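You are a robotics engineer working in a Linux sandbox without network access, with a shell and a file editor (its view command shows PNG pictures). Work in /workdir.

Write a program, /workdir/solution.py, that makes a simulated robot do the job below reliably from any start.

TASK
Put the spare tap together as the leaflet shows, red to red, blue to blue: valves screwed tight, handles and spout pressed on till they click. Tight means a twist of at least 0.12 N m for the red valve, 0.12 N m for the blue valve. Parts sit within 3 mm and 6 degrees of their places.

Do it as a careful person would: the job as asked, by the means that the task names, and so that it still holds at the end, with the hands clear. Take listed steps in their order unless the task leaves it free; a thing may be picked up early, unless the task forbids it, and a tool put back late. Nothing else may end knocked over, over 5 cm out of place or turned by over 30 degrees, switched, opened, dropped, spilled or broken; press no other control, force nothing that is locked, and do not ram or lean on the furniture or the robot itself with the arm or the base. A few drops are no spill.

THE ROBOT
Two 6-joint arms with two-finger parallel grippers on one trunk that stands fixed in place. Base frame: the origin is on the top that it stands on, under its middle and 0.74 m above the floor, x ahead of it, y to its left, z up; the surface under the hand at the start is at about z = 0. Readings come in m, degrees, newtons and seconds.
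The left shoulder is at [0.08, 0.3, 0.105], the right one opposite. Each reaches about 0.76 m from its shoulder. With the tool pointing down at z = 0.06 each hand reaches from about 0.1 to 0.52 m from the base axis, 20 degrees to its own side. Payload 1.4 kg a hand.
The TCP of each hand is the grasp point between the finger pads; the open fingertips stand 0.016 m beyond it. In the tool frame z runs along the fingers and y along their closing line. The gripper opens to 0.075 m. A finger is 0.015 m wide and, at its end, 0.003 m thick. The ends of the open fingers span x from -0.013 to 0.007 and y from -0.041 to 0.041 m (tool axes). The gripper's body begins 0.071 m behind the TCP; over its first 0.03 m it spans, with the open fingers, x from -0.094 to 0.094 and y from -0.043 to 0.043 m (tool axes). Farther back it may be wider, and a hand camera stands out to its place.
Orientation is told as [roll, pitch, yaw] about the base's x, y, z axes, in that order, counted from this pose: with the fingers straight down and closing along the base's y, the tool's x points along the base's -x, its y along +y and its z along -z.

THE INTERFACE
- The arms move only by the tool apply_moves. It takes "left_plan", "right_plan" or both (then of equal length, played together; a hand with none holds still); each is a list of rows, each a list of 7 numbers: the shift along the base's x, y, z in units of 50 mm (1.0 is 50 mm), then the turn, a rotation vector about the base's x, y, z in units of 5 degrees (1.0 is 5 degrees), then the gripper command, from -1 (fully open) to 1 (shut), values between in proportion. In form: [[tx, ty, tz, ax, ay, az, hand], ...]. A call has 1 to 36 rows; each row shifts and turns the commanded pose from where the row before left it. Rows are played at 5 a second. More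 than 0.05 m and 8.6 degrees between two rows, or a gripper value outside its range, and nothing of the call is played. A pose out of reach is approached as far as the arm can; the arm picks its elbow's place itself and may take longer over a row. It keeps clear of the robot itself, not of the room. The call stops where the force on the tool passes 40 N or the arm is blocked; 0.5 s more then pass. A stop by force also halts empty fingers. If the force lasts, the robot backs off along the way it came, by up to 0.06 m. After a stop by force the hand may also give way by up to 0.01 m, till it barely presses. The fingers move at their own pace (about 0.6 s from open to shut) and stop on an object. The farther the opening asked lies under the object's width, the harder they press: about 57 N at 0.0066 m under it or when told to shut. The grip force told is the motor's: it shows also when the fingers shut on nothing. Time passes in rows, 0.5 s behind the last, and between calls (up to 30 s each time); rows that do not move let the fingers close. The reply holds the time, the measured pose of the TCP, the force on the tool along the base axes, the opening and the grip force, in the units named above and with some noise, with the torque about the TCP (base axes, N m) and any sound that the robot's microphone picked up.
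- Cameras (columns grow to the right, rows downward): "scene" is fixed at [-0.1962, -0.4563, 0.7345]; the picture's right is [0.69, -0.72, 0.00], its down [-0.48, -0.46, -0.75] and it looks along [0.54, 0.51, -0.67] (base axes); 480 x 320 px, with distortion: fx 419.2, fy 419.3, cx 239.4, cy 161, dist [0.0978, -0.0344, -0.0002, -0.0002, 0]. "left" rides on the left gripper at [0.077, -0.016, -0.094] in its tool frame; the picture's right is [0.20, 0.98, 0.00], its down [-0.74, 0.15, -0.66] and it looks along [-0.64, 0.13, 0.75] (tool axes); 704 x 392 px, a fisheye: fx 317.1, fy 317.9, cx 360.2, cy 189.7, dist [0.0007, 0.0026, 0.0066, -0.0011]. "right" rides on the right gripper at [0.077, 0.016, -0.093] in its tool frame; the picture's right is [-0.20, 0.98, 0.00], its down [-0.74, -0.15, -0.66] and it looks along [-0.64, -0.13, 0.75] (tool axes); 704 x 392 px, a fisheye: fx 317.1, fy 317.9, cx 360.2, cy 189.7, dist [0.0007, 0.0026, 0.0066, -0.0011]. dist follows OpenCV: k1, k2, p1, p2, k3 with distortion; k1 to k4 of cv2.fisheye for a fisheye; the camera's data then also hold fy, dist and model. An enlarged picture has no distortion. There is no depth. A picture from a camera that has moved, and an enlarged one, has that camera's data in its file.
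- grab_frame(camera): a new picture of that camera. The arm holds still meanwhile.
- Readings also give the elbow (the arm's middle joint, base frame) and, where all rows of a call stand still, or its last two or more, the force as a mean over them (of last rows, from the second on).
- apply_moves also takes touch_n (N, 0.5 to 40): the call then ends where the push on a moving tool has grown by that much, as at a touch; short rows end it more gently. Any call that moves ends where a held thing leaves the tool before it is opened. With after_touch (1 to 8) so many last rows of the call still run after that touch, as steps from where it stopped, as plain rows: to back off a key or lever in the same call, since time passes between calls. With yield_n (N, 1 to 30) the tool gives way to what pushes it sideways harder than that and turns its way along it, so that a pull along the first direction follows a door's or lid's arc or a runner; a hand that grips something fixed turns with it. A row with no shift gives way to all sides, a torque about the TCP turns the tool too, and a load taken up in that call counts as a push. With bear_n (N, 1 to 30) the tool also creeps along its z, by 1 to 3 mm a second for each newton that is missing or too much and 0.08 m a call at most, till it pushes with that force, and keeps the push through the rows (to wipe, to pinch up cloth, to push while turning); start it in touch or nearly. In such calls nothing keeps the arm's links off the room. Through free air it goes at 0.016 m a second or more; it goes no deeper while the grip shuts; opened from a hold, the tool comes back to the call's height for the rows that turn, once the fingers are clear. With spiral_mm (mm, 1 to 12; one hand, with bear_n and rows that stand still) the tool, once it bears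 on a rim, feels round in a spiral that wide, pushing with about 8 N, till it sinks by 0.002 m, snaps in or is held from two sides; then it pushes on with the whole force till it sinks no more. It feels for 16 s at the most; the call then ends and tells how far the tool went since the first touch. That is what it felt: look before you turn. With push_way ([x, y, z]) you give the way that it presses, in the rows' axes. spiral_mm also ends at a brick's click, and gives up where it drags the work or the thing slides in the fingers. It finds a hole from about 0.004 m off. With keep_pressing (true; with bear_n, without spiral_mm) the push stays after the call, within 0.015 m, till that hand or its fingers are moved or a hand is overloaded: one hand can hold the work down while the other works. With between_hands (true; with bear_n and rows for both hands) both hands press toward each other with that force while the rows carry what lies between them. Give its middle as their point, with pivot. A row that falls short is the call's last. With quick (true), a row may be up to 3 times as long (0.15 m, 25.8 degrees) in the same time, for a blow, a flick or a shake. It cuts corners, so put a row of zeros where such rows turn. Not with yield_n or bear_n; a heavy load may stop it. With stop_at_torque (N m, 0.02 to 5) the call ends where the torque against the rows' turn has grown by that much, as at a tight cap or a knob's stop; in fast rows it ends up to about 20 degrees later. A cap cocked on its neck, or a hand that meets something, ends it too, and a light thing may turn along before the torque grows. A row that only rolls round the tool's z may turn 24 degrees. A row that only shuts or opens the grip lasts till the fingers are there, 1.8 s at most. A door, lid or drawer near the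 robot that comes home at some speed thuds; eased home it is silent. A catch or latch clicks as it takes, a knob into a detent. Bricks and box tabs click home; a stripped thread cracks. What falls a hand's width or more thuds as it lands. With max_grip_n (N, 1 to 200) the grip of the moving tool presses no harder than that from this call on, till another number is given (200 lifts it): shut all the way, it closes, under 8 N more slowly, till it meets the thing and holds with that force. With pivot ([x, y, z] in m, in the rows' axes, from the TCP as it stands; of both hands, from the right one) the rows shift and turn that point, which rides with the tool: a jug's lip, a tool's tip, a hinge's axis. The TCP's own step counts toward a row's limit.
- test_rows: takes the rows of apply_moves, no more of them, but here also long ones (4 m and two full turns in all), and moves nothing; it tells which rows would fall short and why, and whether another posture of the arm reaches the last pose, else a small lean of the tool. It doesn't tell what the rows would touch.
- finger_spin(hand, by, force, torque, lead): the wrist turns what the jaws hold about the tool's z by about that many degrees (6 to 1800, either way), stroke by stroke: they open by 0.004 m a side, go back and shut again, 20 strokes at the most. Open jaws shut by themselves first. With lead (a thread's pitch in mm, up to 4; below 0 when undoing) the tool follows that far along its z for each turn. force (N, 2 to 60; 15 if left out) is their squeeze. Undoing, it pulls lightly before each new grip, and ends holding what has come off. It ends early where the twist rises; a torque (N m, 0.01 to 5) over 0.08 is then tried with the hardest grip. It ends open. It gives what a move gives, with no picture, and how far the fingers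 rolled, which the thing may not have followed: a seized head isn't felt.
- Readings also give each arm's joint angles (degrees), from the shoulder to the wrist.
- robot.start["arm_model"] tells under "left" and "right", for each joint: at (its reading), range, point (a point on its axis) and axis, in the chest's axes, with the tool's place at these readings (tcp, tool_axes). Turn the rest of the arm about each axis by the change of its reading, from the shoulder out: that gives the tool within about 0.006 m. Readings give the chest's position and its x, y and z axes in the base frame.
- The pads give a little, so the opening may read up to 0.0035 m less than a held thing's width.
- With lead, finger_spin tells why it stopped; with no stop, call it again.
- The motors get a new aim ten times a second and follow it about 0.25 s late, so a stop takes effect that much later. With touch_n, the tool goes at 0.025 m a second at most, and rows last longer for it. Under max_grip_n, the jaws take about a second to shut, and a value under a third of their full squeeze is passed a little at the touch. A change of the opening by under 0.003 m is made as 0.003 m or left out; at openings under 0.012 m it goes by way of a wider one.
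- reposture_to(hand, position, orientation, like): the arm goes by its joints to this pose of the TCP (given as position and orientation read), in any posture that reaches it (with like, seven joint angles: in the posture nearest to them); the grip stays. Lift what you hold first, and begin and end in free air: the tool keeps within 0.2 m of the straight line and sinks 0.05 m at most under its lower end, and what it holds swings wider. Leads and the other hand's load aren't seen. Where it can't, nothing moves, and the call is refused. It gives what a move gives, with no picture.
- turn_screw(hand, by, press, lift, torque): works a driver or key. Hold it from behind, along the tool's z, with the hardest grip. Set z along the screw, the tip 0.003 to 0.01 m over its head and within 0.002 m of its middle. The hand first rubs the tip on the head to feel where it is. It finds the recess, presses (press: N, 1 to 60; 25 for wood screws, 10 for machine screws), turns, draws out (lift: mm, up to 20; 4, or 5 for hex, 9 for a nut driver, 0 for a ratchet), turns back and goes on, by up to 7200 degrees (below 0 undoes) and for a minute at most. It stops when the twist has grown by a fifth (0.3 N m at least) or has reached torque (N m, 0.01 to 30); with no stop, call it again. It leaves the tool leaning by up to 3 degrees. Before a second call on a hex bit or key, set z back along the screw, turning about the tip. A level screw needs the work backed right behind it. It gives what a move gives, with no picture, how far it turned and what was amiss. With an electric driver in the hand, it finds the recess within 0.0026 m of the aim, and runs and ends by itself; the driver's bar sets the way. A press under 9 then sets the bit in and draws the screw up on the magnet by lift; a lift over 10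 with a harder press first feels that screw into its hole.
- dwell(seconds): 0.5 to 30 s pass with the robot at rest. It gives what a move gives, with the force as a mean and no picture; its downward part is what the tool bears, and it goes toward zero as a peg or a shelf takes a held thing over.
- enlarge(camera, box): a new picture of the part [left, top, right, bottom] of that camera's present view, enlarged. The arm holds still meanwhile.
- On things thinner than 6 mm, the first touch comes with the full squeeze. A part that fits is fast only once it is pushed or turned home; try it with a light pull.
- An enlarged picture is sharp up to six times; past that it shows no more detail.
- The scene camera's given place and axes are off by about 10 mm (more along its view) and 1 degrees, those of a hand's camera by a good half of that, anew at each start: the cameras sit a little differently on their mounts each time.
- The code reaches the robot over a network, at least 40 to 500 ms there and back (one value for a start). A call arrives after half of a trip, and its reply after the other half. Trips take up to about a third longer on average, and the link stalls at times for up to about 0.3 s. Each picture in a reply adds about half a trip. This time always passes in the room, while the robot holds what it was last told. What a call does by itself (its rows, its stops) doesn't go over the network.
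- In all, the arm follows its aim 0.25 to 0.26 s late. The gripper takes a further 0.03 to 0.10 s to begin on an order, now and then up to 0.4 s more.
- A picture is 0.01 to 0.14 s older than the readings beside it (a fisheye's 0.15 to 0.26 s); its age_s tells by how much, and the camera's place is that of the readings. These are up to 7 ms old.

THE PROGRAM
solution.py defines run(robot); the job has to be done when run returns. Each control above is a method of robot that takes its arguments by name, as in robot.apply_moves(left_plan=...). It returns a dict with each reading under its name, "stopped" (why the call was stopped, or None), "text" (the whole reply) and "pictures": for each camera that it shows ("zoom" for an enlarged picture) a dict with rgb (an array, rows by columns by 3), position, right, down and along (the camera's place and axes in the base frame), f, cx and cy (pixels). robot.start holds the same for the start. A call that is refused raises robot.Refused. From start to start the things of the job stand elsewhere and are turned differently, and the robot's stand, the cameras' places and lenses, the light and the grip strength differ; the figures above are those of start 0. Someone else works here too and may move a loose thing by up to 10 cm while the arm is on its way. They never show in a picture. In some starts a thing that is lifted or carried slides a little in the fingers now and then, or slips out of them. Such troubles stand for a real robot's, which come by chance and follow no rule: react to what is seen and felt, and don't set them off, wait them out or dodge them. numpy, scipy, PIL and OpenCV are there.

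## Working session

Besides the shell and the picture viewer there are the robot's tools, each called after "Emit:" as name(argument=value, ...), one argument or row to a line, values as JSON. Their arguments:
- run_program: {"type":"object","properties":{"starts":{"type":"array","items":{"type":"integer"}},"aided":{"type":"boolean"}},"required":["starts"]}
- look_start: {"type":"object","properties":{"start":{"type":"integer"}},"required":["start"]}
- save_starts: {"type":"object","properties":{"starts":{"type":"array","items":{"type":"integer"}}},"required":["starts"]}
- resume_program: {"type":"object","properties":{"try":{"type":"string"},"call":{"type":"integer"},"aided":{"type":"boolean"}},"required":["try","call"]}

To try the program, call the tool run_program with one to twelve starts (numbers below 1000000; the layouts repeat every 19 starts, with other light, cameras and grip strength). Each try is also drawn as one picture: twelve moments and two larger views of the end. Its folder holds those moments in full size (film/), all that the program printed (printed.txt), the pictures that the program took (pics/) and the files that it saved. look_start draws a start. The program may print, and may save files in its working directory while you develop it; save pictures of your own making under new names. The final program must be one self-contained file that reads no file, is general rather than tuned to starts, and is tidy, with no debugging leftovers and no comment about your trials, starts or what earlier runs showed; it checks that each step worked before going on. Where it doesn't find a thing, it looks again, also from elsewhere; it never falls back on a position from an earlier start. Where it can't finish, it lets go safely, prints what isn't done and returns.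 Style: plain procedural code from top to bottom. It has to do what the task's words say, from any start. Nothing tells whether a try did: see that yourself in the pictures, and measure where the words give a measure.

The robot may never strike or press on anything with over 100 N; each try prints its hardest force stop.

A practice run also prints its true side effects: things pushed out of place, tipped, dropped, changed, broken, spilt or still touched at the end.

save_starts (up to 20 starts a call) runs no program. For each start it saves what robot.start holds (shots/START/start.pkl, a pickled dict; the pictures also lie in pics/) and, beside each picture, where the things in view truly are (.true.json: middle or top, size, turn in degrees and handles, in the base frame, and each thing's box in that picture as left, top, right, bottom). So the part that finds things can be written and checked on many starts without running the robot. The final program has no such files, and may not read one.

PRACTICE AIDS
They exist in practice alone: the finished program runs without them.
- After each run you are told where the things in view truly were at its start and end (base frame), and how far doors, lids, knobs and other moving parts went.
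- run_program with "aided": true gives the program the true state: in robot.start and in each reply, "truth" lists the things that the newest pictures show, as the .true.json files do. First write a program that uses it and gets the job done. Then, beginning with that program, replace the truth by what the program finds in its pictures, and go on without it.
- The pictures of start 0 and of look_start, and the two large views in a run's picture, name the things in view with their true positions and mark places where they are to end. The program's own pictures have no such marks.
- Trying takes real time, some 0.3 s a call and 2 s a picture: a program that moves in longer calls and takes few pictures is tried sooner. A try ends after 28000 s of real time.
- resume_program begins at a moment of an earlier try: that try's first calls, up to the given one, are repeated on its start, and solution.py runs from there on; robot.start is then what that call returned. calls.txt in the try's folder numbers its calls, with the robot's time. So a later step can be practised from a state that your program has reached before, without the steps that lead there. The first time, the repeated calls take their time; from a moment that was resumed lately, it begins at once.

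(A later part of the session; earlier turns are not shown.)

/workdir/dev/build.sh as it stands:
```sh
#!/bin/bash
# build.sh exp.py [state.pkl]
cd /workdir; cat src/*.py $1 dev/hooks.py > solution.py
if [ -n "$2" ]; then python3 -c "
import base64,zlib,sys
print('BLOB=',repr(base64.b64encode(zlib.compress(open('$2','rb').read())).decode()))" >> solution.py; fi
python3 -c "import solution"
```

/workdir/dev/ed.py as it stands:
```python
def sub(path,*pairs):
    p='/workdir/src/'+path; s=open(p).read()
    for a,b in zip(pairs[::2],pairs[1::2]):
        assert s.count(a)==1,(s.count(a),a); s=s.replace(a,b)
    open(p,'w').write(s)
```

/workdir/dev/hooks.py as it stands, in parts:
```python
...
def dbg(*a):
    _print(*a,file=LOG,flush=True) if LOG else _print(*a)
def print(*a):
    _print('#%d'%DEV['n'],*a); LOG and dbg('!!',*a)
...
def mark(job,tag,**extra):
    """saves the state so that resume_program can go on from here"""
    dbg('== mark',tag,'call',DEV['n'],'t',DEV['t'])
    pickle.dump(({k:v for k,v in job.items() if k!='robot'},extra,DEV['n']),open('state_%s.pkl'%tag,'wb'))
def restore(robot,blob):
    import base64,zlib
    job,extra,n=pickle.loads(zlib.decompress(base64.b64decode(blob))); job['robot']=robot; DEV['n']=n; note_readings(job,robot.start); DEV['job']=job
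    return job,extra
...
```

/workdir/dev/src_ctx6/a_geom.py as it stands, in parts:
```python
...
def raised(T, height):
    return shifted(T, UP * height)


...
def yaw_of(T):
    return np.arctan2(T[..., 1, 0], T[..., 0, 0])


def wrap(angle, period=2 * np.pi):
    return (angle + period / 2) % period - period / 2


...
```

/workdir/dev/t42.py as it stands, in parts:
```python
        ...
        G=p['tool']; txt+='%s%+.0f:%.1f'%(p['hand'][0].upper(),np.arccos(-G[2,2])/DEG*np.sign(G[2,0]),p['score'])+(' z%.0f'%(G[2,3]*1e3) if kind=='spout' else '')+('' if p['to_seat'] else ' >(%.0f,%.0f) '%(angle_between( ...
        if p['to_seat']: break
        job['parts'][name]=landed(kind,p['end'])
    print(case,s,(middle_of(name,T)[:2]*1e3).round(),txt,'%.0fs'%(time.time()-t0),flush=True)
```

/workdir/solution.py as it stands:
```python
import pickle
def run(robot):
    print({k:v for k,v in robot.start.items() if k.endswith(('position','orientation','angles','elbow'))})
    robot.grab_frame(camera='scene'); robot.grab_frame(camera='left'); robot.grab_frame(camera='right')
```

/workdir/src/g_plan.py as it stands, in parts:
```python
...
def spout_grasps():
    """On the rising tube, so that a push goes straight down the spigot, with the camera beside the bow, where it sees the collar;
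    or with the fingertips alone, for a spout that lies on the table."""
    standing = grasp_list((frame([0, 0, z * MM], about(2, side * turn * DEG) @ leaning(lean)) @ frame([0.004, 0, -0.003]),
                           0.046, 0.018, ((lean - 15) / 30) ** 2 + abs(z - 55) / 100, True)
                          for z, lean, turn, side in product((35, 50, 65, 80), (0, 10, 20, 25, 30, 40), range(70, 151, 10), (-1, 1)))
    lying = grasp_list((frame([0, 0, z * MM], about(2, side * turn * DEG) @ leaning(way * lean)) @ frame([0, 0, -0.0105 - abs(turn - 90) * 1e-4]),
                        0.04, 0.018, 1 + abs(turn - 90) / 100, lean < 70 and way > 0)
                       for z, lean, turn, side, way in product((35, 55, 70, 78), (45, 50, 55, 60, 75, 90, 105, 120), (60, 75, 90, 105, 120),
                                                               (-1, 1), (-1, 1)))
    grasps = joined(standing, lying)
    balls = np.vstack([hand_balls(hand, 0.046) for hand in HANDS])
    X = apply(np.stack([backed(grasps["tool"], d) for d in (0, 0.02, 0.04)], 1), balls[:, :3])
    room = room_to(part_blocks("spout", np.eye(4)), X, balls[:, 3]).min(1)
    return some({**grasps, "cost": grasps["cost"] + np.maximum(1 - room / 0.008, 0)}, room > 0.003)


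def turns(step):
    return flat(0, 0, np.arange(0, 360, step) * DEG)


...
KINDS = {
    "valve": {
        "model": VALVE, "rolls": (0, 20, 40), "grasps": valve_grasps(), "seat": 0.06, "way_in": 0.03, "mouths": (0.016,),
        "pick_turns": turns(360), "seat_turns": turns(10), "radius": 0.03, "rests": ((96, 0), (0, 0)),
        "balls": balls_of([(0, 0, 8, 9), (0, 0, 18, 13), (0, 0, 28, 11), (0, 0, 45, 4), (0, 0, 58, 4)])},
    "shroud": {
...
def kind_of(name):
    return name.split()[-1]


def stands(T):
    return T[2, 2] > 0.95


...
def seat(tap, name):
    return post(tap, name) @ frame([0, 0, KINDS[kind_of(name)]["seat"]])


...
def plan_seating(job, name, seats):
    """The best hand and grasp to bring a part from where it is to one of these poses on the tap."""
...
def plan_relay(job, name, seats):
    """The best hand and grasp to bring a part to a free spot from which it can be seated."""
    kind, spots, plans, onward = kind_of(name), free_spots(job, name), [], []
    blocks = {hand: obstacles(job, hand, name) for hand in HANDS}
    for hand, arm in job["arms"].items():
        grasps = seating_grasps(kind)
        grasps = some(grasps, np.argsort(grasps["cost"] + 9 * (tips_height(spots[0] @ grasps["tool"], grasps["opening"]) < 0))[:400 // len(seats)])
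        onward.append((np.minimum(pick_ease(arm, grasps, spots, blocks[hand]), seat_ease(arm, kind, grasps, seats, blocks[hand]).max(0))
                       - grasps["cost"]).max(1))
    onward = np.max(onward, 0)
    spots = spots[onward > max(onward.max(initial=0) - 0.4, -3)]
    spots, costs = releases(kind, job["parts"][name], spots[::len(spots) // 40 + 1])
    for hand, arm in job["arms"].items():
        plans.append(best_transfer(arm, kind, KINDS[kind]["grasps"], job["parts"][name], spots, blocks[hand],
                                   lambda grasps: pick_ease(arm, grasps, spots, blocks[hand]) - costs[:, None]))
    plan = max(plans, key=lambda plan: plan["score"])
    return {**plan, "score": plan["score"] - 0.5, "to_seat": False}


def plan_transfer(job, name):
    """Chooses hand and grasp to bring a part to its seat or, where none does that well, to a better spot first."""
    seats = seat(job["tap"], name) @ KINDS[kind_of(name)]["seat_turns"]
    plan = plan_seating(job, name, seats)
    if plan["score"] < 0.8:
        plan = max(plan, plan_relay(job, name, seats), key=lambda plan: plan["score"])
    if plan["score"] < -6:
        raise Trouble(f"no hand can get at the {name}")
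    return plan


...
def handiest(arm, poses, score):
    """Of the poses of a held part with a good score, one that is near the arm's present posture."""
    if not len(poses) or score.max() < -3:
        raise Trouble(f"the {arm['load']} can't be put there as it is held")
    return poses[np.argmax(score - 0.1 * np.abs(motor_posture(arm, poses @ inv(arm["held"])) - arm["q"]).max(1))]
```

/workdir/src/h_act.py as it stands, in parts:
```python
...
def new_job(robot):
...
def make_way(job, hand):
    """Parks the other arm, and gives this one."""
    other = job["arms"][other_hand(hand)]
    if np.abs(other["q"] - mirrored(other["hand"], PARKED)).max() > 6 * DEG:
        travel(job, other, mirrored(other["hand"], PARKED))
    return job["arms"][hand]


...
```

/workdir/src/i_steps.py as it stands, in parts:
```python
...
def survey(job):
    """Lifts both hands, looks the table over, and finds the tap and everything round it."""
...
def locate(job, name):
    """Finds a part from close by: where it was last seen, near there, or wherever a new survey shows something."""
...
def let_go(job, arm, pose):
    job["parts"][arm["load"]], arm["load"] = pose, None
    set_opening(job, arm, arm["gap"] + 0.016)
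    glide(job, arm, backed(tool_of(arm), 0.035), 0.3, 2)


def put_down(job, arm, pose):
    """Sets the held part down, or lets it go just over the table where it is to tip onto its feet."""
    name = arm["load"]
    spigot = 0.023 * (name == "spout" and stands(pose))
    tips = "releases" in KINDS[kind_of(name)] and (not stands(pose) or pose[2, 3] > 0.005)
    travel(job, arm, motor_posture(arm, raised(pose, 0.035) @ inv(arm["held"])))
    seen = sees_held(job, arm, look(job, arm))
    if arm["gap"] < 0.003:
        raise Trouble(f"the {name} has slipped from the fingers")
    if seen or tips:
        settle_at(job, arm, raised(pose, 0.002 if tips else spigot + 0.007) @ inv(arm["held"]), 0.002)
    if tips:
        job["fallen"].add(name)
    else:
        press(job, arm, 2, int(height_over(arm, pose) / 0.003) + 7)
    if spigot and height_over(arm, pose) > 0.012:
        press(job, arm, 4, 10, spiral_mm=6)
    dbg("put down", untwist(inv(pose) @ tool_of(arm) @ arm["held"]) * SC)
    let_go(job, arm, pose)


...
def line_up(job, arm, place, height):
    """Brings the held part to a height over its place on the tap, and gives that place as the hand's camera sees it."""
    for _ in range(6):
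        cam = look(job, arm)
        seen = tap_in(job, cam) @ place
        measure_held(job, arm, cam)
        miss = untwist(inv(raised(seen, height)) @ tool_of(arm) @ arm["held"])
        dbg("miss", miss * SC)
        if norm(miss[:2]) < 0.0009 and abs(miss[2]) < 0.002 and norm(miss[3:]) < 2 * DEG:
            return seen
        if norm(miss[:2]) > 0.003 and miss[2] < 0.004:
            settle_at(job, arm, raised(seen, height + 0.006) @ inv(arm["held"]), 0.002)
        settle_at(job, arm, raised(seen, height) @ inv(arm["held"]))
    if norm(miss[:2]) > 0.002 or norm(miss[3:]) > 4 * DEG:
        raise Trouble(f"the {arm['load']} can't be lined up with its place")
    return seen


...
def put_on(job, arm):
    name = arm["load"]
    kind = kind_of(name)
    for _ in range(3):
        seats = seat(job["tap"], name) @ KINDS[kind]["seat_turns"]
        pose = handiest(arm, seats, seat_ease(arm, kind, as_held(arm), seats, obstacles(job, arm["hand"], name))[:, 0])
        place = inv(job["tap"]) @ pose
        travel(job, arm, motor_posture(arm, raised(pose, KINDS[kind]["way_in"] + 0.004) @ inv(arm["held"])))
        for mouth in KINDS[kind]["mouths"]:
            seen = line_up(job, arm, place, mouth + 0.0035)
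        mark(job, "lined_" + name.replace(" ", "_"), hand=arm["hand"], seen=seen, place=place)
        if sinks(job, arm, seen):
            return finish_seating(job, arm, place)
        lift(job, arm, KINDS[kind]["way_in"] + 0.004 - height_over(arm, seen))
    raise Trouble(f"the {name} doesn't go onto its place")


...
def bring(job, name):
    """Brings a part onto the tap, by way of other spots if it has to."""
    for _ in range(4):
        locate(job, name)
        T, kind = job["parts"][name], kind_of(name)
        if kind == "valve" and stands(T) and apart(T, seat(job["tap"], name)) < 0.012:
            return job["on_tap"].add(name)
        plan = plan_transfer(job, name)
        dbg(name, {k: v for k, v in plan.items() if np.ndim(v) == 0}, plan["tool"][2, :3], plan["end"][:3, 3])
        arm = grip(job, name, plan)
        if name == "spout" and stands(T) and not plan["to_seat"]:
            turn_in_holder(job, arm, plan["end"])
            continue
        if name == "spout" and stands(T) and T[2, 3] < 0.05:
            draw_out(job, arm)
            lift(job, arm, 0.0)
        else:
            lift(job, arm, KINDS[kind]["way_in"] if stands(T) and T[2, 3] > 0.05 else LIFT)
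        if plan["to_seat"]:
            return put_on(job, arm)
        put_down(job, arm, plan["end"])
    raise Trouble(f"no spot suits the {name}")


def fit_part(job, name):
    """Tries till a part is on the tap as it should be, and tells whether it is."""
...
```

```bash
cd /workdir && python3 - <<'E'
exec(open('dev/ed.py').read())
sub('g_plan.py','0.04, 0.018, 1 + abs(turn - 90) / 100, lean < 70 and way > 0)','0.04, 0.018, 1 + abs(turn - 90) / 100 + 0.5 * (way < 0), lean < 70)')
E
cat > src/j_run.py <<'E'


def clear_hands(job):
    """Lets go of everything and takes both hands out of the way."""
    for step in [free_hands] + [lambda job, hand=hand: make_way(job, hand) for hand in HANDS]:
        try:
            step(job)
        except Trouble as trouble:
            print(trouble)


def run(robot):
    job, to_do = new_job(robot), list(ORDER)
    try:
        survey(job)
    except Trouble as trouble:
        print(f"nothing is done: {trouble}")
        return
    while to_do and fit_part(job, to_do[0]):
        to_do.pop(0)
    clear_hands(job)
    print("not done: " + ", ".join(to_do) if to_do else "the tap is put together")
E
cat src/d_arm.py; (timeout 500 python3 dev/t42.py spout:90:90 1 > v/t42a.txt 2>&1 &) ; timeout 500 python3 dev/t18.py 0 1 2 4 5 6 7 8 9 > v/t18a.txt 2>&1; cat v/t42a.txt v/t18a.txt
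```

```text
# ---------------------------------------------------------------- the arms

DOWN = np.diag([-1.0, 1.0, -1.0])
UPPER_ARM, FOREARM, FOREARM_BEND, WRIST_LINK = 0.264, 0.2523, 13.75 * DEG, 0.074
WRIST_TO_TCP = np.array([0.0436, 0.0, 0.1665])
# Joints: heading, shoulder, elbow, wrist pitch, wrist sway, roll.
LOWEST = np.array([-140, -60, 30, -86, -84, -116]) * DEG
HIGHEST = np.array([140, 110, 160, 87, 84, 116]) * DEG
OPEN = 0.075


def arm_base(hand):
    return np.array([0.06, 0.3 * SIDE[hand], 0.0])


def chain(hand, q):
    """Shoulder, elbow, wrist pitch joint and tool frame for any array of postures."""
    heading, a, b, c, sway, roll = np.moveaxis(q, -1, 0)
    out = np.stack([np.cos(heading), np.sin(heading), 0 * heading], -1)

    def link(length, lean):
        return length * (out * np.sin(lean)[..., None] + UP * np.cos(lean)[..., None])

    shoulder = arm_base(hand) + 0.02 * out + 0.105 * UP
    elbow = shoulder + link(UPPER_ARM, a)
    wrist = elbow + link(FOREARM, a + b - FOREARM_BEND)
    R = about(2, heading) @ about(1, a + b + c - np.pi) @ about(0, sway) @ DOWN @ about(2, roll)
    return shoulder, elbow, wrist, frame(wrist + link(WRIST_LINK, a + b + c) + R @ WRIST_TO_TCP, R)


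def forward(hand, q):
    return chain(hand, q)[3]


def inverse(hand, T):
    """Postures for any array of tool frames; the elbow comes out straight where they are too far."""
    R = T[..., :3, :3]
    W = T[..., :3, 3] - R @ WRIST_TO_TCP - arm_base(hand)
    heading = np.arctan2(W[..., 1], W[..., 0])
    A = about(2, -heading) @ R
    x, z = A[..., 0], A[..., 2]
    lean = wrap(np.arctan2(z[..., 0], z[..., 2]) - 2.0) + 2.0
    u = np.hypot(W[..., 0], W[..., 1]) - 0.02 - WRIST_LINK * np.sin(lean)
    v = W[..., 2] - 0.105 - WRIST_LINK * np.cos(lean)
    bend = np.arccos(np.clip((u * u + v * v - UPPER_ARM ** 2 - FOREARM ** 2) / (2 * UPPER_ARM * FOREARM), -1, 1))
    a = np.arctan2(u, v) - np.arctan2(FOREARM * np.sin(bend), UPPER_ARM + FOREARM * np.cos(bend))
    x0 = -about(1, lean - np.pi)[..., 0]
    roll = np.arctan2((np.cross(x0, x) * z).sum(-1), (x0 * x).sum(-1))
    b = bend + FOREARM_BEND
    return np.stack([heading, a, b, lean - a - b, np.arcsin(np.clip(z[..., 1], -1, 1)), roll], -1)


def within_limits(q):
    return np.clip(q, LOWEST + 4 * DEG, HIGHEST - 4 * DEG)


def joint_room(q):
    return np.minimum(q - LOWEST, HIGHEST - q).min(-1)


# ---------------------------------------------------------------- keeping clear

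# Balls (x, y, z, radius in mm) that fill a finger, y from its pad, and the rest of the hand.
FINGER_BALLS = np.array([
    (4.5, 1.2, 15, 1.5), (-4.5, 1.2, 15.5, 1.5), (4.5, 2, 8, 2.2), (-3, 2, 8, 2.2), (-11, 2, 8, 2.2),
    (4, 2.5, 0, 3), (-7, 2.5, 0, 3), (-18, 2.5, 0, 3), (3, 3.5, -12, 4), (-12, 3.5, -12, 4), (-27, 3.5, -12, 4),
    (0, 6, -26, 7), (-18, 6, -26, 7), (-36, 6, -26, 7), (-3, 9, -41, 10), (-26, 9, -41, 10), (-48, 9, -41, 10),
    (-5, 12, -59, 13), (-31, 12, -59, 13), (-57, 12, -59, 13), (-83, 12, -61, 13)]) * MM
BODY_BALLS = np.array(
    [(x, y, -77, 15) for x in (-7, -44, -81) for y in (-30, 0, 30)]
    + [(-82, 0, -97, 18), (-44, 0, -100, 31), (-44, 0, -132, 33), (-44, 0, -168, 40)]) * MM
CAMERA_BALLS = np.array([(5, 3, -116, 9), (25, 6, -112, 9), (45, 10, -108, 9), (64, 13, -104, 9), (85, 17, -100, 21)]) * MM


def hand_balls(hand, gap, load=None):
    """Balls round a hand and its load, the roomier the farther they are from the grasp point."""
    finger = FINGER_BALLS + [0, gap / 2, 0, 0]
    balls = np.vstack([finger, finger * [1, -1, 1, 1], BODY_BALLS, CAMERA_BALLS * [1, -SIDE[hand], 1, 1]])
    balls[:, 3] += 0.03 * np.maximum(-balls[:, 2], 0)
    return balls if load is None else np.vstack([balls, load])


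def link_balls(shoulder, elbow, wrist, tool):
    """Balls round the upper arm, the forearm and the sway motor, which stands out along its axis."""
    t = np.linspace(0, 1, 6)[:, None]
    sway = tool[..., :3, 3] - tool[..., :3, :3] @ WRIST_TO_TCP
    motor = sway + 0.06 * unit(np.cross(sway - wrist, np.cross(elbow - shoulder, wrist - elbow)))
    upper = shoulder[..., None, :] * (1 - t) + elbow[..., None, :] * t
    fore = elbow[..., None, :] * (1 - t[1:]) + wrist[..., None, :] * t[1:]
    return (np.concatenate([upper, fore, np.stack([(wrist + motor) / 2, motor], -2)], -2),
            np.array([50, 40, 36, 36, 40, 48, 52, 48, 42, 40, 42, 38, 38]) * MM)


def block(T, half, round_by=0.0, padding=0.0):
    """An obstacle: a box, rounded about its z and padded all over; with no half width it is a cylinder."""
    return inv(T), np.array(half, float), round_by, padding, T[:3, 3], norm(half) + round_by + padding


def drum(T, radius, bottom, top):
    return block(T @ frame([0, 0, (bottom + top) / 2 * MM]), (0, 0, (top - bottom) / 2 * MM), radius * MM)


def rod(a, b, radius):
    return block(frame((a + b) / 2, swing(UP, b - a + 1e-6)), (0, 0, norm(b - a) / 2), 0.0, radius)


def room_to(blocks, X, radii):
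    """The smallest distance from balls to the obstacles, for each leading index of X; 0.1 stands for far."""
    room = np.full(X.shape[:-2], 0.1)
    low, high = X.reshape(-1, 3).min(0), X.reshape(-1, 3).max(0)
    for to_local, half, round_by, padding, centre, size in blocks:
        if norm(centre - np.clip(centre, low, high)) > size + 0.08:
            continue
        d = np.abs(X @ to_local[:3, :3].T + to_local[:3, 3]) - half
        x, y, z = d[..., 0], d[..., 1], d[..., 2]
        r = np.sqrt(np.maximum(x, 0) ** 2 + np.maximum(y, 0) ** 2) + np.minimum(np.maximum(x, y), 0) - round_by
        d = np.sqrt(np.maximum(r, 0) ** 2 + np.maximum(z, 0) ** 2) + np.minimum(np.maximum(r, z), 0)
        room = np.minimum(room, (d - radii).min(-1) - padding)
    return room


def clearance(arm, q, balls, blocks, at_table=False):
    """How far a hand and its arm are from the obstacles and the table; at_table lets the fingers come down to it."""
    hand = arm["hand"]
    shoulder, elbow, wrist, T = chain(hand, q + deflection(hand, arm["errors"], q, 0))
    X = apply(T @ twist(arm["errors"][11:]), balls[:, :3])
    links, radii = link_balls(shoulder, elbow, wrist, T)
    room = np.minimum(room_to(blocks, X, balls[:, 3]), room_to(blocks, links[..., 2:, :], radii[2:]))
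    room = np.minimum(room, links[..., -1, 2] - radii[-1])
    far = balls[:, 2] < -0.035
    heights = X[..., 2] - balls[:, 3]
    room = np.minimum(room, heights[..., far].min(-1) if at_table else 0.55 * heights.min(-1))
    big = balls[:, 3] > 0.012
    own = np.concatenate([links[..., :7, :], shoulder[..., None, :] * [1, 1, 0.4]], -2)
    gaps = norm(X[..., big, None, :] - own[..., None, :, :], axis=-1) - balls[big, 3, None] - np.r_[radii[:7], 0.055]
    gaps = gaps.min((-1, -2))
    return np.minimum(room, np.where(gaps > 0.01, 1.0, gaps - 0.002))


def between(q0, q1, step=3 * DEG):
    return np.linspace(q0, q1, int(np.abs(q1 - q0).max() / step) + 2)


CHANCE = np.random.default_rng(0)


def find_path(arm, q0, q1, balls, blocks, margin=0.025):
    """Postures to pass through from q0 to q1: straight if that is clear, else by two growing trees."""
    hand, ends = arm["hand"], np.array([q0, q1])
    places = forward(hand, ends)[:, :3, 3]
    at_ends = clearance(arm, ends, balls, blocks)
    at_ends = np.minimum(0.75 * at_ends, at_ends - 0.002)

    def clear(a, b):
        q = between(a, b)
        away = norm(forward(hand, q)[:, None, :3, 3] - places, axis=-1)
        return (clearance(arm, q, balls, blocks) > np.minimum((at_ends + 0.12 * away).min(1), margin)).all()

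    if clear(q0, q1):
        return [q0, q1]
    trees = [[[q0]], [[q1]]]
    for tree, T in zip(trees, forward(hand, ends)):
        for q in inverse(hand, np.array([way(T, distance) for way in (raised, backed) for distance in (0.04, 0.1)])):
            if joint_room(q) > 0 and clear(tree[0][0], q):
                tree.append(tree[0] + [q])
    for trial in range(700):
        spread = min(0.15 + trial / 400, 0.8) * np.array([0.6, 1, 1, 1.2, 1, 1])
        aim = q0 + (q1 - q0) * CHANCE.random() + CHANCE.normal(size=6) * spread - np.array([0, 0.7, 0.5, 0, 0, 0]) * spread
        aim = within_limits(aim)
        reached = []
        for tree in trees:
            branch = min(tree, key=lambda b: norm(b[-1] - aim))
            for part in (1, 0.3, 0.1):
                q = branch[-1] + (aim - branch[-1]) * part
                if clear(branch[-1], q):
                    tree.append(branch + [q])
                    if part == 1:
                        reached.append(tree[-1])
                    break
        if len(reached) == 2:
            return shortened(hand, reached[0] + reached[1][-2::-1], clear)
    raise Trouble(f"no clear way for the {hand} arm")


def shortened(hand, path, clear):
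    """Cuts a path's corners and pulls it taut, as far as it stays clear."""
    def length(q):
        return norm(np.diff(q, axis=0), axis=1).sum() + 8 * norm(np.diff(forward(hand, q)[:, :3, 3], axis=0), axis=1).sum()

    short = [path[0]]
    while len(path) > 1:
        k = next(k for k in range(len(path) - 1, 0, -1) if k == 1 or clear(path[0], path[k]))
        short += [(path[0] + path[k]) / 2, path[k]]
        path = path[k:]
    for k in CHANCE.integers(1, len(short) - 1, 600):
        a, old, b = short[k - 1:k + 2]
        new = within_limits(old + ((a + b) / 2 - old) * CHANCE.random() + CHANCE.normal(size=6) * 0.1 * CHANCE.random())
        if length(np.array([a, new, b])) < length(np.array([a, old, b])) - 0.002 and clear(a, new) and clear(new, b):
            short[k] = new
    return short


def rows_through(frames, grip, step=0.045, turn=8.2 * DEG):
    """Rows for apply_moves that lead through a close sequence of tool frames."""
    cost = [max(norm(b[:3, 3] - a[:3, 3]) / step, norm(rvec(b[:3, :3] @ a[:3, :3].T)) / turn) + 1e-6
            for a, b in zip(frames[:-1], frames[1:])]
    total = np.r_[0, np.cumsum(cost)]
    rows, last = [], frames[0]
    for s in np.linspace(0, total[-1], int(np.ceil(total[-1])) + 1)[1:]:
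        k = min(np.searchsorted(total, s), len(cost)) - 1
        a, b, t = frames[k], frames[k + 1], (s - total[k]) / cost[k]
        T = frame(a[:3, 3] + t * (b[:3, 3] - a[:3, 3]), rot(t * rvec(b[:3, :3] @ a[:3, :3].T)) @ a[:3, :3])
        rows.append([*((T[:3, 3] - last[:3, 3]) / 0.05), *(rvec(T[:3, :3] @ last[:3, :3].T) / (5 * DEG)), grip])
        last = T
    return [[float(v) for v in row] for row in rows]


spout:90:90 9 [ 104. -119.] L+55:0.5 z84 >(90,0) L+50:0.5 z85 >(90,0) L+50:0.5 z85 >(90,0) L+50:0.5 z85 >(90,0)  29s
0 R-96w62/74:1.0>R-65w22/44:1.6 | R+65w22/44:1.4 | L+0:1.5 | L+10:1.5 | L-10:1.9 | L-10:1.9 | R+20z54:1.9 4s
1 L+55w22/44:1.4 | R+70w7/15:0.4>R-65w22/44:1.9 | L+0:1.6 | L+20:0.9 | L-10:1.9 | L-10:1.9 | R+20z54:1.9 4s
2 L-70w22/44:1.6 | L+120w19/27:0.8>L-65w22/44:1.9 | L-10:1.4 | L+10:1.5 | L-10:1.9 | missing | L+20z54:1.2>L+25z39:1.1 6s
4 R-80w22/44:1.2 | R-130w19/33:0.9>R-65w22/44:1.9 | L+0:1.5 | L+10:1.5 | L-10:1.9 | L-10:1.9 | R+20z54:1.4>L+20z54:1.7 7s
5 R+65w22/44:1.4 | R-130w19/27:0.5>R-70w22/44:1.8 | L+10:1.5 | L+10:1.3 | L-10:1.9 | L-20:1.6 | R+20z54:1.9 5s
6 R-90w19/27:-2.8>R-65w22/44:1.9 | R+60w22/44:1.5 | L+0:1.6 | L+0:1.6 | L-10:1.9 | L-10:1.9 | L+20z54:1.9 4s
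7 R+55w22/44:1.3 | L+55w22/44:1.8 | L+0:1.5 | L+10:1.3 | L-10:1.9 | R+0:1.8 | R+20z54:1.9 2s
8 R+55w22/36:1.1 | R+70w22/44:0.8 | R+10:1.5 | R+20:1.3 | R-10:1.9 | R-10:1.7 | R+20z54:1.6 1s
9 L+60w22/44:1.3 | R+65w22/44:1.4 | L+0:1.6 | L+0:1.6 | L-10:1.9 | L+0:1.9 | R+30z55:1.4 1s
```

```bash
cd /workdir && pkill -f t42.py; python3 - <<'E'
exec(open('dev/ed.py').read())
sub('g_plan.py','0.04, 0.018, 1 + abs(turn - 90) / 100 + 0.5 * (way < 0), lean < 70)','0.04, 0.018, 1 + abs(turn - 90) / 100, lean < 70 and way > 0)',
'''    return {**plan, "score": plan["score"] - 0.5, "to_seat": False}
''','''    return {**plan, "score": min(plan["score"], onward.max(initial=-9)) - 0.5, "to_seat": False}


def seats_for(job, name):
    """The poses that a part may be given on the tap; a spout that is picked off the table is first stood in its socket anyhow."""
    fallen = name == "spout" and not stands(job["parts"][name])
    return seat(job["tap"], name) @ (turns(20) if fallen else KINDS[kind_of(name)]["seat_turns"])
''',
'''    seats = seat(job["tap"], name) @ KINDS[kind_of(name)]["seat_turns"]
    plan = plan_seating(''','''    seats = seats_for(job, name)
    plan = plan_seating(''')
sub('i_steps.py','''        seats = seat(job["tap"], name) @ KINDS[kind]["seat_turns"]
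        pose = handiest(''','''        seats = seats_for(job, name)
        pose = handiest(''',
'''    name = arm["load"]
    if kind_of(name) in ("handle", "spout"):
''','''    name = arm["load"]
    if name == "spout" and not stands(job["parts"][name]):
        return let_go(job, arm, raised(job["tap"] @ place, 0.003))
    if kind_of(name) in ("handle", "spout"):
''',
'''        if plan["to_seat"]:
            return put_on(job, arm)
        put_down(job, arm, plan["end"])
''','''        if plan["to_seat"]:
            put_on(job, arm)
        else:
            put_down(job, arm, plan["end"])
        if name in job["on_tap"]:
            return
''',
'''    for _ in range(4):
        locate(job, name)''','''    for _ in range(6):
        locate(job, name)''')
s=open('dev/t42.py').read()
s=s.replace("        if p['to_seat']: break\n","        if p['to_seat'] and stands(job['parts'][name]) or p['to_seat'] and kind!='spout': break\n        txt+='[yaw%.0f] '%(wrap(yaw_of(p['end'])-np.pi)/DEG)*(kind=='spout')\n").replace("range(4)","range(5)")
open('dev/t42.py','w').write(s)
E
(timeout 550 python3 dev/t42.py spout:90:90,spout:90:90 1 > v/t42a.txt 2>&1 &) ; timeout 500 python3 dev/t18.py > v/t18a.txt 2>&1; sleep 100; cat v/t42a.txt v/t18a.txt
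```

```text
spout:90:90 9 [ 104. -119.] L+60:1.0 z40[yaw-78] R-60:0.2 z62 >(0,59) [yaw-8] L+25:1.6 z54 1s
spout:90:90 2 [231.  26.] L+55:1.0 z84[yaw41] L+20:0.5 z54 >(0,59) [yaw141] L+25:0.9 z54 1s
spout:90:90 17 [370.  28.] R+60:-0.0 z83[yaw39] L+25:1.2 z54 >(0,59) [yaw29] L+20:1.5 z54 2s
spout:90:90 7 [ 300. -232.] L+60:1.0 z83[yaw101] L+25:1.1 z54 >(0,59) [yaw121] L+20:1.8 z54 2s
spout:90:90 17 [ 228. -141.] L+50:-0.0 z86[yaw-21] L+20:1.6 z54 1s
spout:90:90 4 [ 239. -130.] L+55:1.0 z84[yaw99] L+45:1.0 z85 0s
spout:90:90 9 [119. -48.] R+60:0.4 z84[yaw62] L+10:0.9 z54 0s
spout:90:90 2 [224.  17.] L+55:1.0 z84[yaw41] L+20:0.5 z54 >(0,59) [yaw141] L+25:0.9 z54 1s
spout:90:90 15 [ 168. -111.] R+55:1.0 z84[yaw40] L+20:1.6 z54 0s
spout:90:90 10 [321.  22.] R+55:0.1 z85[yaw-160] L+20:1.1 z54 >(0,59) [yaw170] L+20:1.6 z54 2s
spout:90:90 11 [ 195. -101.] FAIL 0s
spout:90:90 9 [  77. -108.] FAIL 0s
0 R-96w62/74:1.0>R-65w22/44:1.6 | R+65w22/44:1.4 | L+0:1.5 | L+10:1.5 | L-10:1.9 | L-10:1.9 | R+20z54:1.9 4s
1 L+55w22/44:1.4 | R+70w7/15:0.4>R-65w22/44:1.9 | L+0:1.6 | L+20:0.9 | L-10:1.9 | L-10:1.9 | R+20z54:1.9 4s
2 L-70w22/44:1.6 | L+120w19/27:0.8>L-65w22/44:1.9 | L-10:1.4 | L+10:1.5 | L-10:1.9 | missing | L+20z54:0.8>L+25z39:1.1 6s
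3 missing | R-65w22/44:1.9 | R+10:1.5 | R+10:1.5 | L-10:1.8 | R-10:1.9 | missing 1s
4 R-80w22/44:1.2 | R-130w19/33:0.9>R-65w22/44:1.9 | L+0:1.5 | L+10:1.5 | L-10:1.9 | L-10:1.9 | R+20z54:1.4>L+20z54:1.7 6s
5 R+65w22/44:1.4 | R-130w19/27:0.5>R-70w22/44:1.8 | L+10:1.5 | L+10:1.3 | L-10:1.9 | L-20:1.6 | R+20z54:1.9 5s
6 R-90w19/27:-2.8>R-65w22/44:1.9 | R+60w22/44:1.5 | L+0:1.6 | L+0:1.6 | L-10:1.9 | L-10:1.9 | L+20z54:1.9 3s
7 R+55w22/44:1.3 | L+55w22/44:1.8 | L+0:1.5 | L+10:1.3 | L-10:1.9 | R+0:1.8 | R+20z54:1.9 1s
8 R+55w22/36:1.1 | R+70w22/44:0.8 | R+10:1.5 | R+20:1.3 | R-10:1.9 | R-10:1.7 | R+20z54:1.6 1s
9 L+60w22/44:1.3 | R+65w22/44:1.4 | L+0:1.6 | L+0:1.6 | L-10:1.9 | L+0:1.9 | R+30z55:1.4 1s
10 R-70w22/44:1.6 | R+55w19/27:0.1>R-65w22/44:1.9 | L-10:1.4 | L+0:1.6 | L-10:1.9 | L-10:1.9 | L+20z54:1.9 6s
11 L+55w22/44:1.8 | R-80w22/44:1.2 | L+0:1.6 | L+35:0.3 | L-10:1.9 | L-10:1.9 | L+20z54:1.9 5s
12 R-65w22/44:1.9 | L-110w22/44:1.4>R-65w22/44:1.8 | L+10:1.5 | L+10:1.5 | L-10:1.9 | L-10:1.9 | L+20z54:1.6 5s
13 R+55w22/44:1.8 | R-110w22/44:1.4>R-65w22/44:1.9 | R+0:1.6 | R+0:1.6 | R+0:1.2 | R-30:1.2 | R+20z54:1.9 5s
14 R+90w19/27:0.6>R-65w22/44:1.9 | L-130w19/27:-0.8>R-65w22/44:1.8 | L+10:1.5 | L+10:1.5 | L-10:1.9 | L-10:1.9 | R+20z54:1.3>L+20z54:1.7 8s
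15 R+65w22/44:0.9 | R-120w19/41:1.1>R-65w22/44:1.9 | L+0:1.6 | L+0:1.6 | L+0:1.8 | L-10:1.7 | R+20z54:1.4>L+25z54:1.7 6s
16 L+80w19/41:1.3>L+55w22/44:1.8 | R+65w22/44:1.4 | L+0:1.5 | L+10:1.5 | L-10:1.9 | L-10:1.9 | L+20z54:1.9 7s
17 R-100w22/44:1.4>R-65w22/44:1.8 | R-65w22/44:1.9 | L-10:1.5 | L+10:1.5 | L-10:1.9 | L-10:1.8 | L+20z54:1.8 5s
18 R-120w22/44:1.4>R-65w22/44:1.9 | R-70w22/44:1.2 | L+0:1.5 | L+20:1.3 | L-10:1.9 | R-10:1.9 | R+20z54:1.9 4s
```

```bash
cd /workdir && cat > dev/final.sh <<'E'
#!/bin/bash
# the final solution.py: src without the development lines
cd /workdir; cat src/*.py | grep -v -E '^\s*(show|mark|dbg)\(' | cat -s > /tmp/fin.py
python3 - <<'P'
import re
s=open('/tmp/fin.py').read()
s=re.sub(r'\n+(?=def |class |# -{20})','\n\n\n',s)
s=re.sub(r'(?m)^(# -{20}.*)\n+',r'\1\n\n',s)
s=re.sub(r'(?m)^(def .*\n(?:(?:    .*)?\n)*?    .*\n)\n(?=[A-Z#])',r'\1\n\n',s)
open('/workdir/solution.py','w').write(s)
P
python3 -c "import solution"; python3 -m pyflakes solution.py 2>/dev/null; wc solution.py
E
chmod +x dev/final.sh; dev/final.sh; head -30 solution.py
cat > dev/exp6.py <<'E'


def run(robot):
    if 'BLOB' in globals():
        job,x=restore(robot,BLOB); job.setdefault('fallen',set())
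        for a in job['arms'].values(): a.setdefault('failed',[])
    else:
        job=new_job(robot); survey(job); job['done']=[]
        dbg({k:(T[:3,3]*1e3).round() for k,T in job['parts'].items()})
    for name in ORDER:
        if name not in job['done']:
            mark(job,name.replace(' ','_'))
            if not fit_part(job,name): print('NOT DONE',name); break
            job['done'].append(name)
    clear_hands(job)
    print('DONE',len(job['done']))
E
dev/build.sh dev/exp6.py
```

```text
  2306  15062 110352 solution.py
from itertools import product

import cv2
import numpy as np
from scipy.optimize import least_squares
from scipy.spatial.transform import Rotation

MM = 1e-3
DEG = np.pi / 180
UP = np.array([0.0, 0.0, 1.0])
HANDS = ("left", "right")
SIDE = {"left": 1.0, "right": -1.0}
inv = np.linalg.inv
norm = np.linalg.norm


class Trouble(Exception):
    """A step did not work out."""


# ---------------------------------------------------------------- frames

def unit(v):
    v = np.asarray(v, float)
    return v / (norm(v, axis=-1, keepdims=True) + 1e-12)


def rot(v):
    return Rotation.from_rotvec(np.asarray(v, float)).as_matrix()
```

Emit:
run_program(
  starts=[31,32,33,34,35,36,37],
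)

```text
start 31: the program ran to its end; ended at 1096 s after 561 calls; force stops 0; side effects: none; picture: runs/029_start31/film.png
truly, at the start (base frame, m): valve shroud middle [0.185, 0.18, 0.014], turned -124.0 degrees; valve shroud middle [0.238, 0.391, 0.014], turned -12.0 degrees; red valve middle [0.292, -0.236, 0.013], turned -96.0 degrees; red cross handle middle [0.359, 0.479, 0.014], turned 2.0 degrees; blue valve middle [0.383, 0.052, 0.011], turned -180.0 degrees; blue cross handle middle [0.365, 0.394, 0.014], turned 92.0 degrees; swan spout middle [0.321, -0.053, 0.089], turned -90.0 degrees; valve holder middle [0.377, -0.123, 0.014], turned -86.0 degrees; flow knob middle [0.23, 0.68, 0.011], turned -90.0 degrees; hose connector middle [0.32, 0.68, 0.036], turned -90.0 degrees; spout holder middle [0.36, 0.68, 0.013], turned -90.0 degrees; filter housing middle [0.235, 0.785, 0.051], turned -90.0 degrees; filter housing middle [0.33, 0.785, 0.051], turned -90.0 degrees; filter housing middle [0.425, 0.785, 0.051], turned -90.0 degrees
truly, at the end (base frame, m): valve shroud middle [0.289, 0.258, 0.09], turned -94.0 degrees; valve shroud middle [0.29, 0.102, 0.09], turned -163.0 degrees; red cross handle middle [0.29, 0.258, 0.12], turned 91.0 degrees; blue cross handle middle [0.29, 0.102, 0.12], turned 90.0 degrees; swan spout middle [0.241, 0.18, 0.145], turned -90.0 degrees; filter spout middle [0.387, 0.648, 0.085], turned -30.0 degrees; hose connector middle [0.32, 0.68, 0.036], turned -90.0 degrees; flow knob middle [0.23, 0.68, 0.011], turned -90.0 degrees; spout holder middle [0.36, 0.68, 0.013], turned -90.0 degrees; valve holder middle [0.377, -0.123, 0.014], turned -86.0 degrees
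#352 red handle: the left arm was stopped on its way: stopped in row 5 (left hand): the held thing left the tool; the commanded pose is now the measured one
#354 red handle: no camera gets near enough
#354 red handle: no camera gets near enough
#422 red handle: the red handle isn't where it was
#561 DONE 7

start 32: the program ran to its end; ended at 1128 s after 557 calls; force stops 1, the hardest at 63 N; side effects: none; picture: runs/029_start32/film.png
truly, at the start (base frame, m): valve shroud middle [0.135, 0.088, 0.014], turned 45.0 degrees; valve shroud middle [0.278, 0.11, 0.014], turned 142.0 degrees; red valve middle [0.455, -0.172, 0.013], turned 112.0 degrees; red cross handle middle [0.366, -0.062, 0.014], turned -132.0 degrees; blue valve middle [0.403, -0.278, 0.011], turned -63.0 degrees; blue cross handle middle [0.397, 0.172, 0.014], turned 97.0 degrees; swan spout middle [0.25, -0.368, 0.089], turned -124.0 degrees; filter spout middle [0.377, 0.346, 0.085], turned -34.0 degrees; hose connector middle [0.312, 0.378, 0.036], turned -103.0 degrees; spout holder middle [0.352, 0.378, 0.013], turned -91.0 degrees; filter housing middle [0.425, 0.485, 0.051], turned -90.0 degrees; filter housing middle [0.33, 0.485, 0.051], turned -90.0 degrees; flow knob middle [0.23, 0.38, 0.011], turned -90.0 degrees; tap leaflet middle [0.609, -0.187, 0.133], turned -89.0 degrees; valve holder middle [0.257, -0.457, 0.014], turned -120.0 degrees; filter housing middle [0.235, 0.485, 0.051], turned -90.0 degrees
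truly, at the end (base frame, m): valve shroud middle [0.29, -0.198, 0.09], turned 42.0 degrees; valve shroud middle [0.29, -0.043, 0.09], turned 138.0 degrees; red cross handle middle [0.29, -0.042, 0.12], turned -180.0 degrees; blue cross handle middle [0.29, -0.198, 0.12], turned 90.0 degrees; swan spout middle [0.241, -0.12, 0.145], turned -90.0 degrees; filter spout middle [0.377, 0.346, 0.085], turned -34.0 degrees; valve holder middle [0.279, -0.483, 0.014], turned -121.0 degrees; spout holder middle [0.352, 0.378, 0.013], turned -91.0 degrees
#456 spout: the spout isn't where it was
#464 spout: the spout isn't where it was
#472 spout: the spout isn't where it was
#477 spout: the right arm was stopped on its way: stopped in row 7 (right hand): the force on the tool passed its limit at 63 N (the readings are from after the stop); the commanded pose is now the measured one
#557 DONE 7

start 33: the program ran to its end; ended at 1177 s after 617 calls; force stops 0; side effects: none; picture: runs/029_start33/film.png
truly, at the start (base frame, m): valve shroud middle [0.189, 0.146, 0.014], turned 34.0 degrees; valve shroud middle [0.216, 0.492, 0.014], turned 92.0 degrees; red valve middle [0.405, -0.178, 0.013], turned 175.0 degrees; red cross handle middle [0.421, 0.254, 0.014], turned 89.0 degrees; blue valve middle [0.406, -0.034, 0.012], turned -159.0 degrees; blue cross handle middle [0.191, 0.404, 0.014], turned 14.0 degrees; swan spout middle [0.292, -0.014, 0.089], turned -78.0 degrees; valve holder middle [0.362, -0.071, 0.014], turned -74.0 degrees; tap leaflet middle [0.59, 0.086, 0.133], turned -89.0 degrees; filter spout middle [0.387, 0.648, 0.085], turned -30.0 degrees; hose connector middle [0.32, 0.68, 0.036], turned -90.0 degrees; spout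 holder middle [0.36, 0.68, 0.013], turned -90.0 degrees; flow knob middle [0.23, 0.68, 0.011], turned -90.0 degrees
truly, at the end (base frame, m): valve shroud middle [0.289, 0.258, 0.09], turned 64.0 degrees; valve shroud middle [0.29, 0.102, 0.09], turned -58.0 degrees; red cross handle middle [0.29, 0.258, 0.12], turned 0.0 degrees; blue cross handle middle [0.29, 0.102, 0.12], turned 0.0 degrees; swan spout middle [0.241, 0.18, 0.145], turned -90.0 degrees; filter spout middle [0.387, 0.648, 0.085], turned -30.0 degrees; hose connector middle [0.32, 0.68, 0.036], turned -90.0 degrees; flow knob middle [0.23, 0.68, 0.011], turned -90.0 degrees; spout holder middle [0.36, 0.68, 0.013], turned -90.0 degrees; filter housing middle [0.235, 0.785, 0.051], turned -90.0 degrees
#62 red valve: the right arm was stopped on its way: stopped in row 7 (right hand): the held thing left the tool; the commanded pose is now the measured one
#210 blue valve: the right arm was stopped on its way: stopped in row 4 (right hand): the held thing left the tool; the commanded pose is now the measured one
#414 red handle: the red handle has slipped from the fingers
#454 red handle: the red handle isn't where it was
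#617 DONE 7

start 34: the program ran to its end; ended at 908 s after 505 calls; force stops 0; side effects: none; picture: runs/029_start34/film.png
truly, at the start (base frame, m): valve shroud middle [0.362, 0.208, 0.014], turned -123.0 degrees; valve shroud middle [0.132, 0.523, 0.014], turned 50.0 degrees; red valve middle [0.384, -0.004, 0.013], turned -114.0 degrees; red cross handle middle [0.158, 0.401, 0.014], turned -57.0 degrees; blue valve middle [0.299, 0.006, 0.013], turned -175.0 degrees; blue cross handle middle [0.122, 0.169, 0.014], turned 129.0 degrees; swan spout middle [0.255, -0.092, 0.089], turned -119.0 degrees; tap leaflet middle [0.531, 0.195, 0.133], turned -90.0 degrees; valve holder middle [0.271, -0.18, 0.014], turned -115.0 degrees; filter spout middle [0.337, 0.598, 0.085], turned -30.0 degrees; spout holder middle [0.31, 0.63, 0.013], turned -90.0 degrees; hose connector middle [0.27, 0.63, 0.036], turned -90.0 degrees; flow knob middle [0.18, 0.63, 0.011], turned -90.0 degrees; filter housing middle [0.375, 0.735, 0.051], turned -90.0 degrees
truly, at the end (base frame, m): valve shroud middle [0.24, 0.207, 0.09], turned -153.0 degrees; valve shroud middle [0.24, 0.052, 0.09], turned 50.0 degrees; red cross handle middle [0.24, 0.208, 0.12], turned -90.0 degrees; blue cross handle middle [0.24, 0.052, 0.12], turned 90.0 degrees; swan spout middle [0.191, 0.13, 0.145], turned -90.0 degrees; filter spout middle [0.337, 0.598, 0.085], turned -30.0 degrees; hose connector middle [0.27, 0.63, 0.036], turned -90.0 degrees; valve holder middle [0.271, -0.179, 0.014], turned -115.0 degrees; spout holder middle [0.31, 0.63, 0.013], turned -90.0 degrees; flow knob middle [0.18, 0.63, 0.011], turned -90.0 degrees; tap leaflet middle [0.531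, 0.195, 0.133], turned -90.0 degrees; filter housing middle [0.28, 0.735, 0.051], turned -90.0 degrees; filter housing middle [0.185, 0.735, 0.051], turned -90.0 degrees; filter housing middle [0.375, 0.735, 0.051], turned -90.0 degrees
#317 blue shroud: the blue shroud isn't where it was
#505 DONE 7

start 35: the program ran to its end; ended at 936 s after 513 calls; force stops 0; side effects: none; picture: runs/029_start35/film.png
truly, at the start (base frame, m): valve shroud middle [0.261, 0.433, 0.014], turned -162.0 degrees; valve shroud middle [0.446, 0.483, 0.014], turned -99.0 degrees; red valve middle [0.211, 0.087, 0.013], turned 51.0 degrees; red cross handle middle [0.427, 0.187, 0.014], turned -24.0 degrees; blue valve middle [0.445, -0.107, 0.011], turned 177.0 degrees; blue cross handle middle [0.238, 0.336, 0.014], turned -71.0 degrees; swan spout middle [0.3, -0.09, 0.089], turned -106.0 degrees; flow knob middle [0.23, 0.63, 0.011], turned -90.0 degrees; valve holder middle [0.335, -0.173, 0.014], turned -102.0 degrees; filter spout middle [0.387, 0.598, 0.085], turned -30.0 degrees; spout holder middle [0.36, 0.63, 0.013], turned -90.0 degrees; filter housing middle [0.235, 0.735, 0.051], turned -90.0 degrees; filter housing middle [0.33, 0.735, 0.051], turned -90.0 degrees; filter housing middle [0.425, 0.735, 0.051], turned -90.0 degrees
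truly, at the end (base frame, m): valve shroud middle [0.29, 0.208, 0.09], turned -162.0 degrees; valve shroud middle [0.291, 0.052, 0.09], turned 173.0 degrees; red cross handle middle [0.29, 0.208, 0.12], turned -89.0 degrees; blue cross handle middle [0.29, 0.052, 0.12], turned -180.0 degrees; swan spout middle [0.241, 0.129, 0.145], turned -89.0 degrees; filter spout middle [0.387, 0.598, 0.085], turned -30.0 degrees; hose connector middle [0.32, 0.63, 0.036], turned -90.0 degrees; flow knob middle [0.23, 0.63, 0.011], turned -90.0 degrees; valve holder middle [0.334, -0.173, 0.014], turned -101.0 degrees; spout holder middle [0.36, 0.63, 0.013], turned -90.0 degrees; filter housing middle [0.235, 0.735, 0.051], turned -90.0 degrees; filter housing middle [0.33, 0.735, 0.051], turned -90.0 degrees
#344 red handle: the left arm was stopped on its way: stopped in row 6 (left hand): the held thing left the tool; the commanded pose is now the measured one
#513 DONE 7

start 36: the program ran to its end; ended at 859 s after 494 calls; force stops 0; side effects: none; picture: runs/029_start36/film.png
truly, at the start (base frame, m): valve shroud middle [0.336, 0.085, 0.014], turned 82.0 degrees; valve shroud middle [0.324, 0.331, 0.014], turned -171.0 degrees; red valve middle [0.365, 0.013, 0.013], turned 32.0 degrees; red cross handle middle [0.357, 0.203, 0.014], turned 115.0 degrees; blue valve middle [0.254, -0.231, 0.011], turned -17.0 degrees; blue cross handle middle [0.214, 0.295, 0.014], turned 154.0 degrees; swan spout middle [0.31, -0.071, 0.089], turned -89.0 degrees; valve holder middle [0.367, -0.14, 0.014], turned -85.0 degrees; filter spout middle [0.337, 0.548, 0.085], turned -30.0 degrees; tap leaflet middle [0.553, 0.059, 0.133], turned -89.0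 degrees; spout holder middle [0.31, 0.58, 0.013], turned -90.0 degrees; hose connector middle [0.27, 0.58, 0.036], turned -90.0 degrees; flow knob middle [0.18, 0.58, 0.011], turned -90.0 degrees; filter housing middle [0.375, 0.685, 0.051], turned -90.0 degrees; filter housing middle [0.28, 0.685, 0.051], turned -90.0 degrees; filter housing middle [0.185, 0.685, 0.051], turned -90.0 degrees
truly, at the end (base frame, m): valve shroud middle [0.24, 0.158, 0.09], turned 38.0 degrees; valve shroud middle [0.241, 0.002, 0.09], turned -111.0 degrees; red cross handle middle [0.24, 0.158, 0.12], turned 0.0 degrees; blue cross handle middle [0.24, 0.002, 0.12], turned -179.0 degrees; swan spout middle [0.191, 0.08, 0.145], turned -90.0 degrees; filter spout middle [0.337, 0.548, 0.085], turned -30.0 degrees; hose connector middle [0.27, 0.58, 0.036], turned -90.0 degrees; flow knob middle [0.18, 0.58, 0.011], turned -90.0 degrees; spout holder middle [0.31, 0.58, 0.013], turned -90.0 degrees; filter housing middle [0.28, 0.685, 0.051], turned -90.0 degrees; filter housing middle [0.185, 0.685, 0.051], turned -90.0 degrees; filter housing middle [0.375, 0.685, 0.051], turned -90.0 degrees; valve holder middle [0.368, -0.14, 0.014], turned -85.0 degrees
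#494 DONE 7

start 37: the program ran to its end; ended at 1133 s after 531 calls; force stops 0; side effects: none; picture: runs/029_start37/film.png
truly, at the start (base frame, m): valve shroud middle [0.212, 0.147, 0.014], turned 160.0 degrees; valve shroud middle [0.459, 0.337, 0.014], turned -51.0 degrees; red valve middle [0.474, -0.215, 0.013], turned -9.0 degrees; red cross handle middle [0.395, 0.083, 0.014], turned 74.0 degrees; blue valve middle [0.446, -0.429, 0.011], turned -157.0 degrees; blue cross handle middle [0.11, 0.011, 0.014], turned 101.0 degrees; swan spout middle [0.223, -0.197, 0.089], turned -95.0 degrees; valve holder middle [0.274, -0.271, 0.014], turned -91.0 degrees; filter spout middle [0.387, 0.448, 0.085], turned -30.0 degrees; spout holder middle [0.36, 0.48, 0.013], turned -90.0 degrees; hose connector middle [0.32, 0.48, 0.036], turned -90.0 degrees; flow knob middle [0.23, 0.48, 0.011], turned -90.0 degrees; filter housing middle [0.425, 0.585, 0.051], turned -90.0 degrees; filter housing middle [0.33, 0.585, 0.051], turned -90.0 degrees; filter housing middle [0.235, 0.585, 0.051], turned -90.0 degrees; tap leaflet middle [0.609, -0.039, 0.133], turned -90.0 degrees
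truly, at the end (base frame, m): valve shroud middle [0.291, 0.058, 0.09], turned 161.0 degrees; valve shroud middle [0.29, -0.099, 0.09], turned -126.0 degrees; red cross handle middle [0.29, 0.058, 0.12], turned 89.0 degrees; blue cross handle middle [0.29, -0.098, 0.12], turned 90.0 degrees; swan spout middle [0.241, -0.02, 0.145], turned -90.0 degrees; filter spout middle [0.387, 0.448, 0.085], turned -30.0 degrees; hose connector middle [0.32, 0.48, 0.036], turned -90.0 degrees; flow knob middle [0.23, 0.48, 0.011], turned -90.0 degrees; filter housing middle [0.235, 0.585, 0.051], turned -90.0 degrees; filter housing middle [0.33, 0.585, 0.051], turned -90.0 degrees; spout holder middle [0.36, 0.48, 0.013], turned -90.0 degrees; valve holder middle [0.275, -0.272, 0.014], turned -91.0 degrees; filter housing middle [0.425, 0.585, 0.051], turned -90.0 degrees
#44 red valve: the right arm was stopped on its way: stopped in row 3 (right hand): the arm was blocked (arm near the robot's body); the commanded pose is now the measured one
#67 red valve: no camera gets near enough
#67 red valve: no camera gets near enough
#67 red valve: no camera gets near enough
#67 red valve: no camera gets near enough
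#92 red valve: the red valve is nowhere to be seen
#531 DONE 7
```

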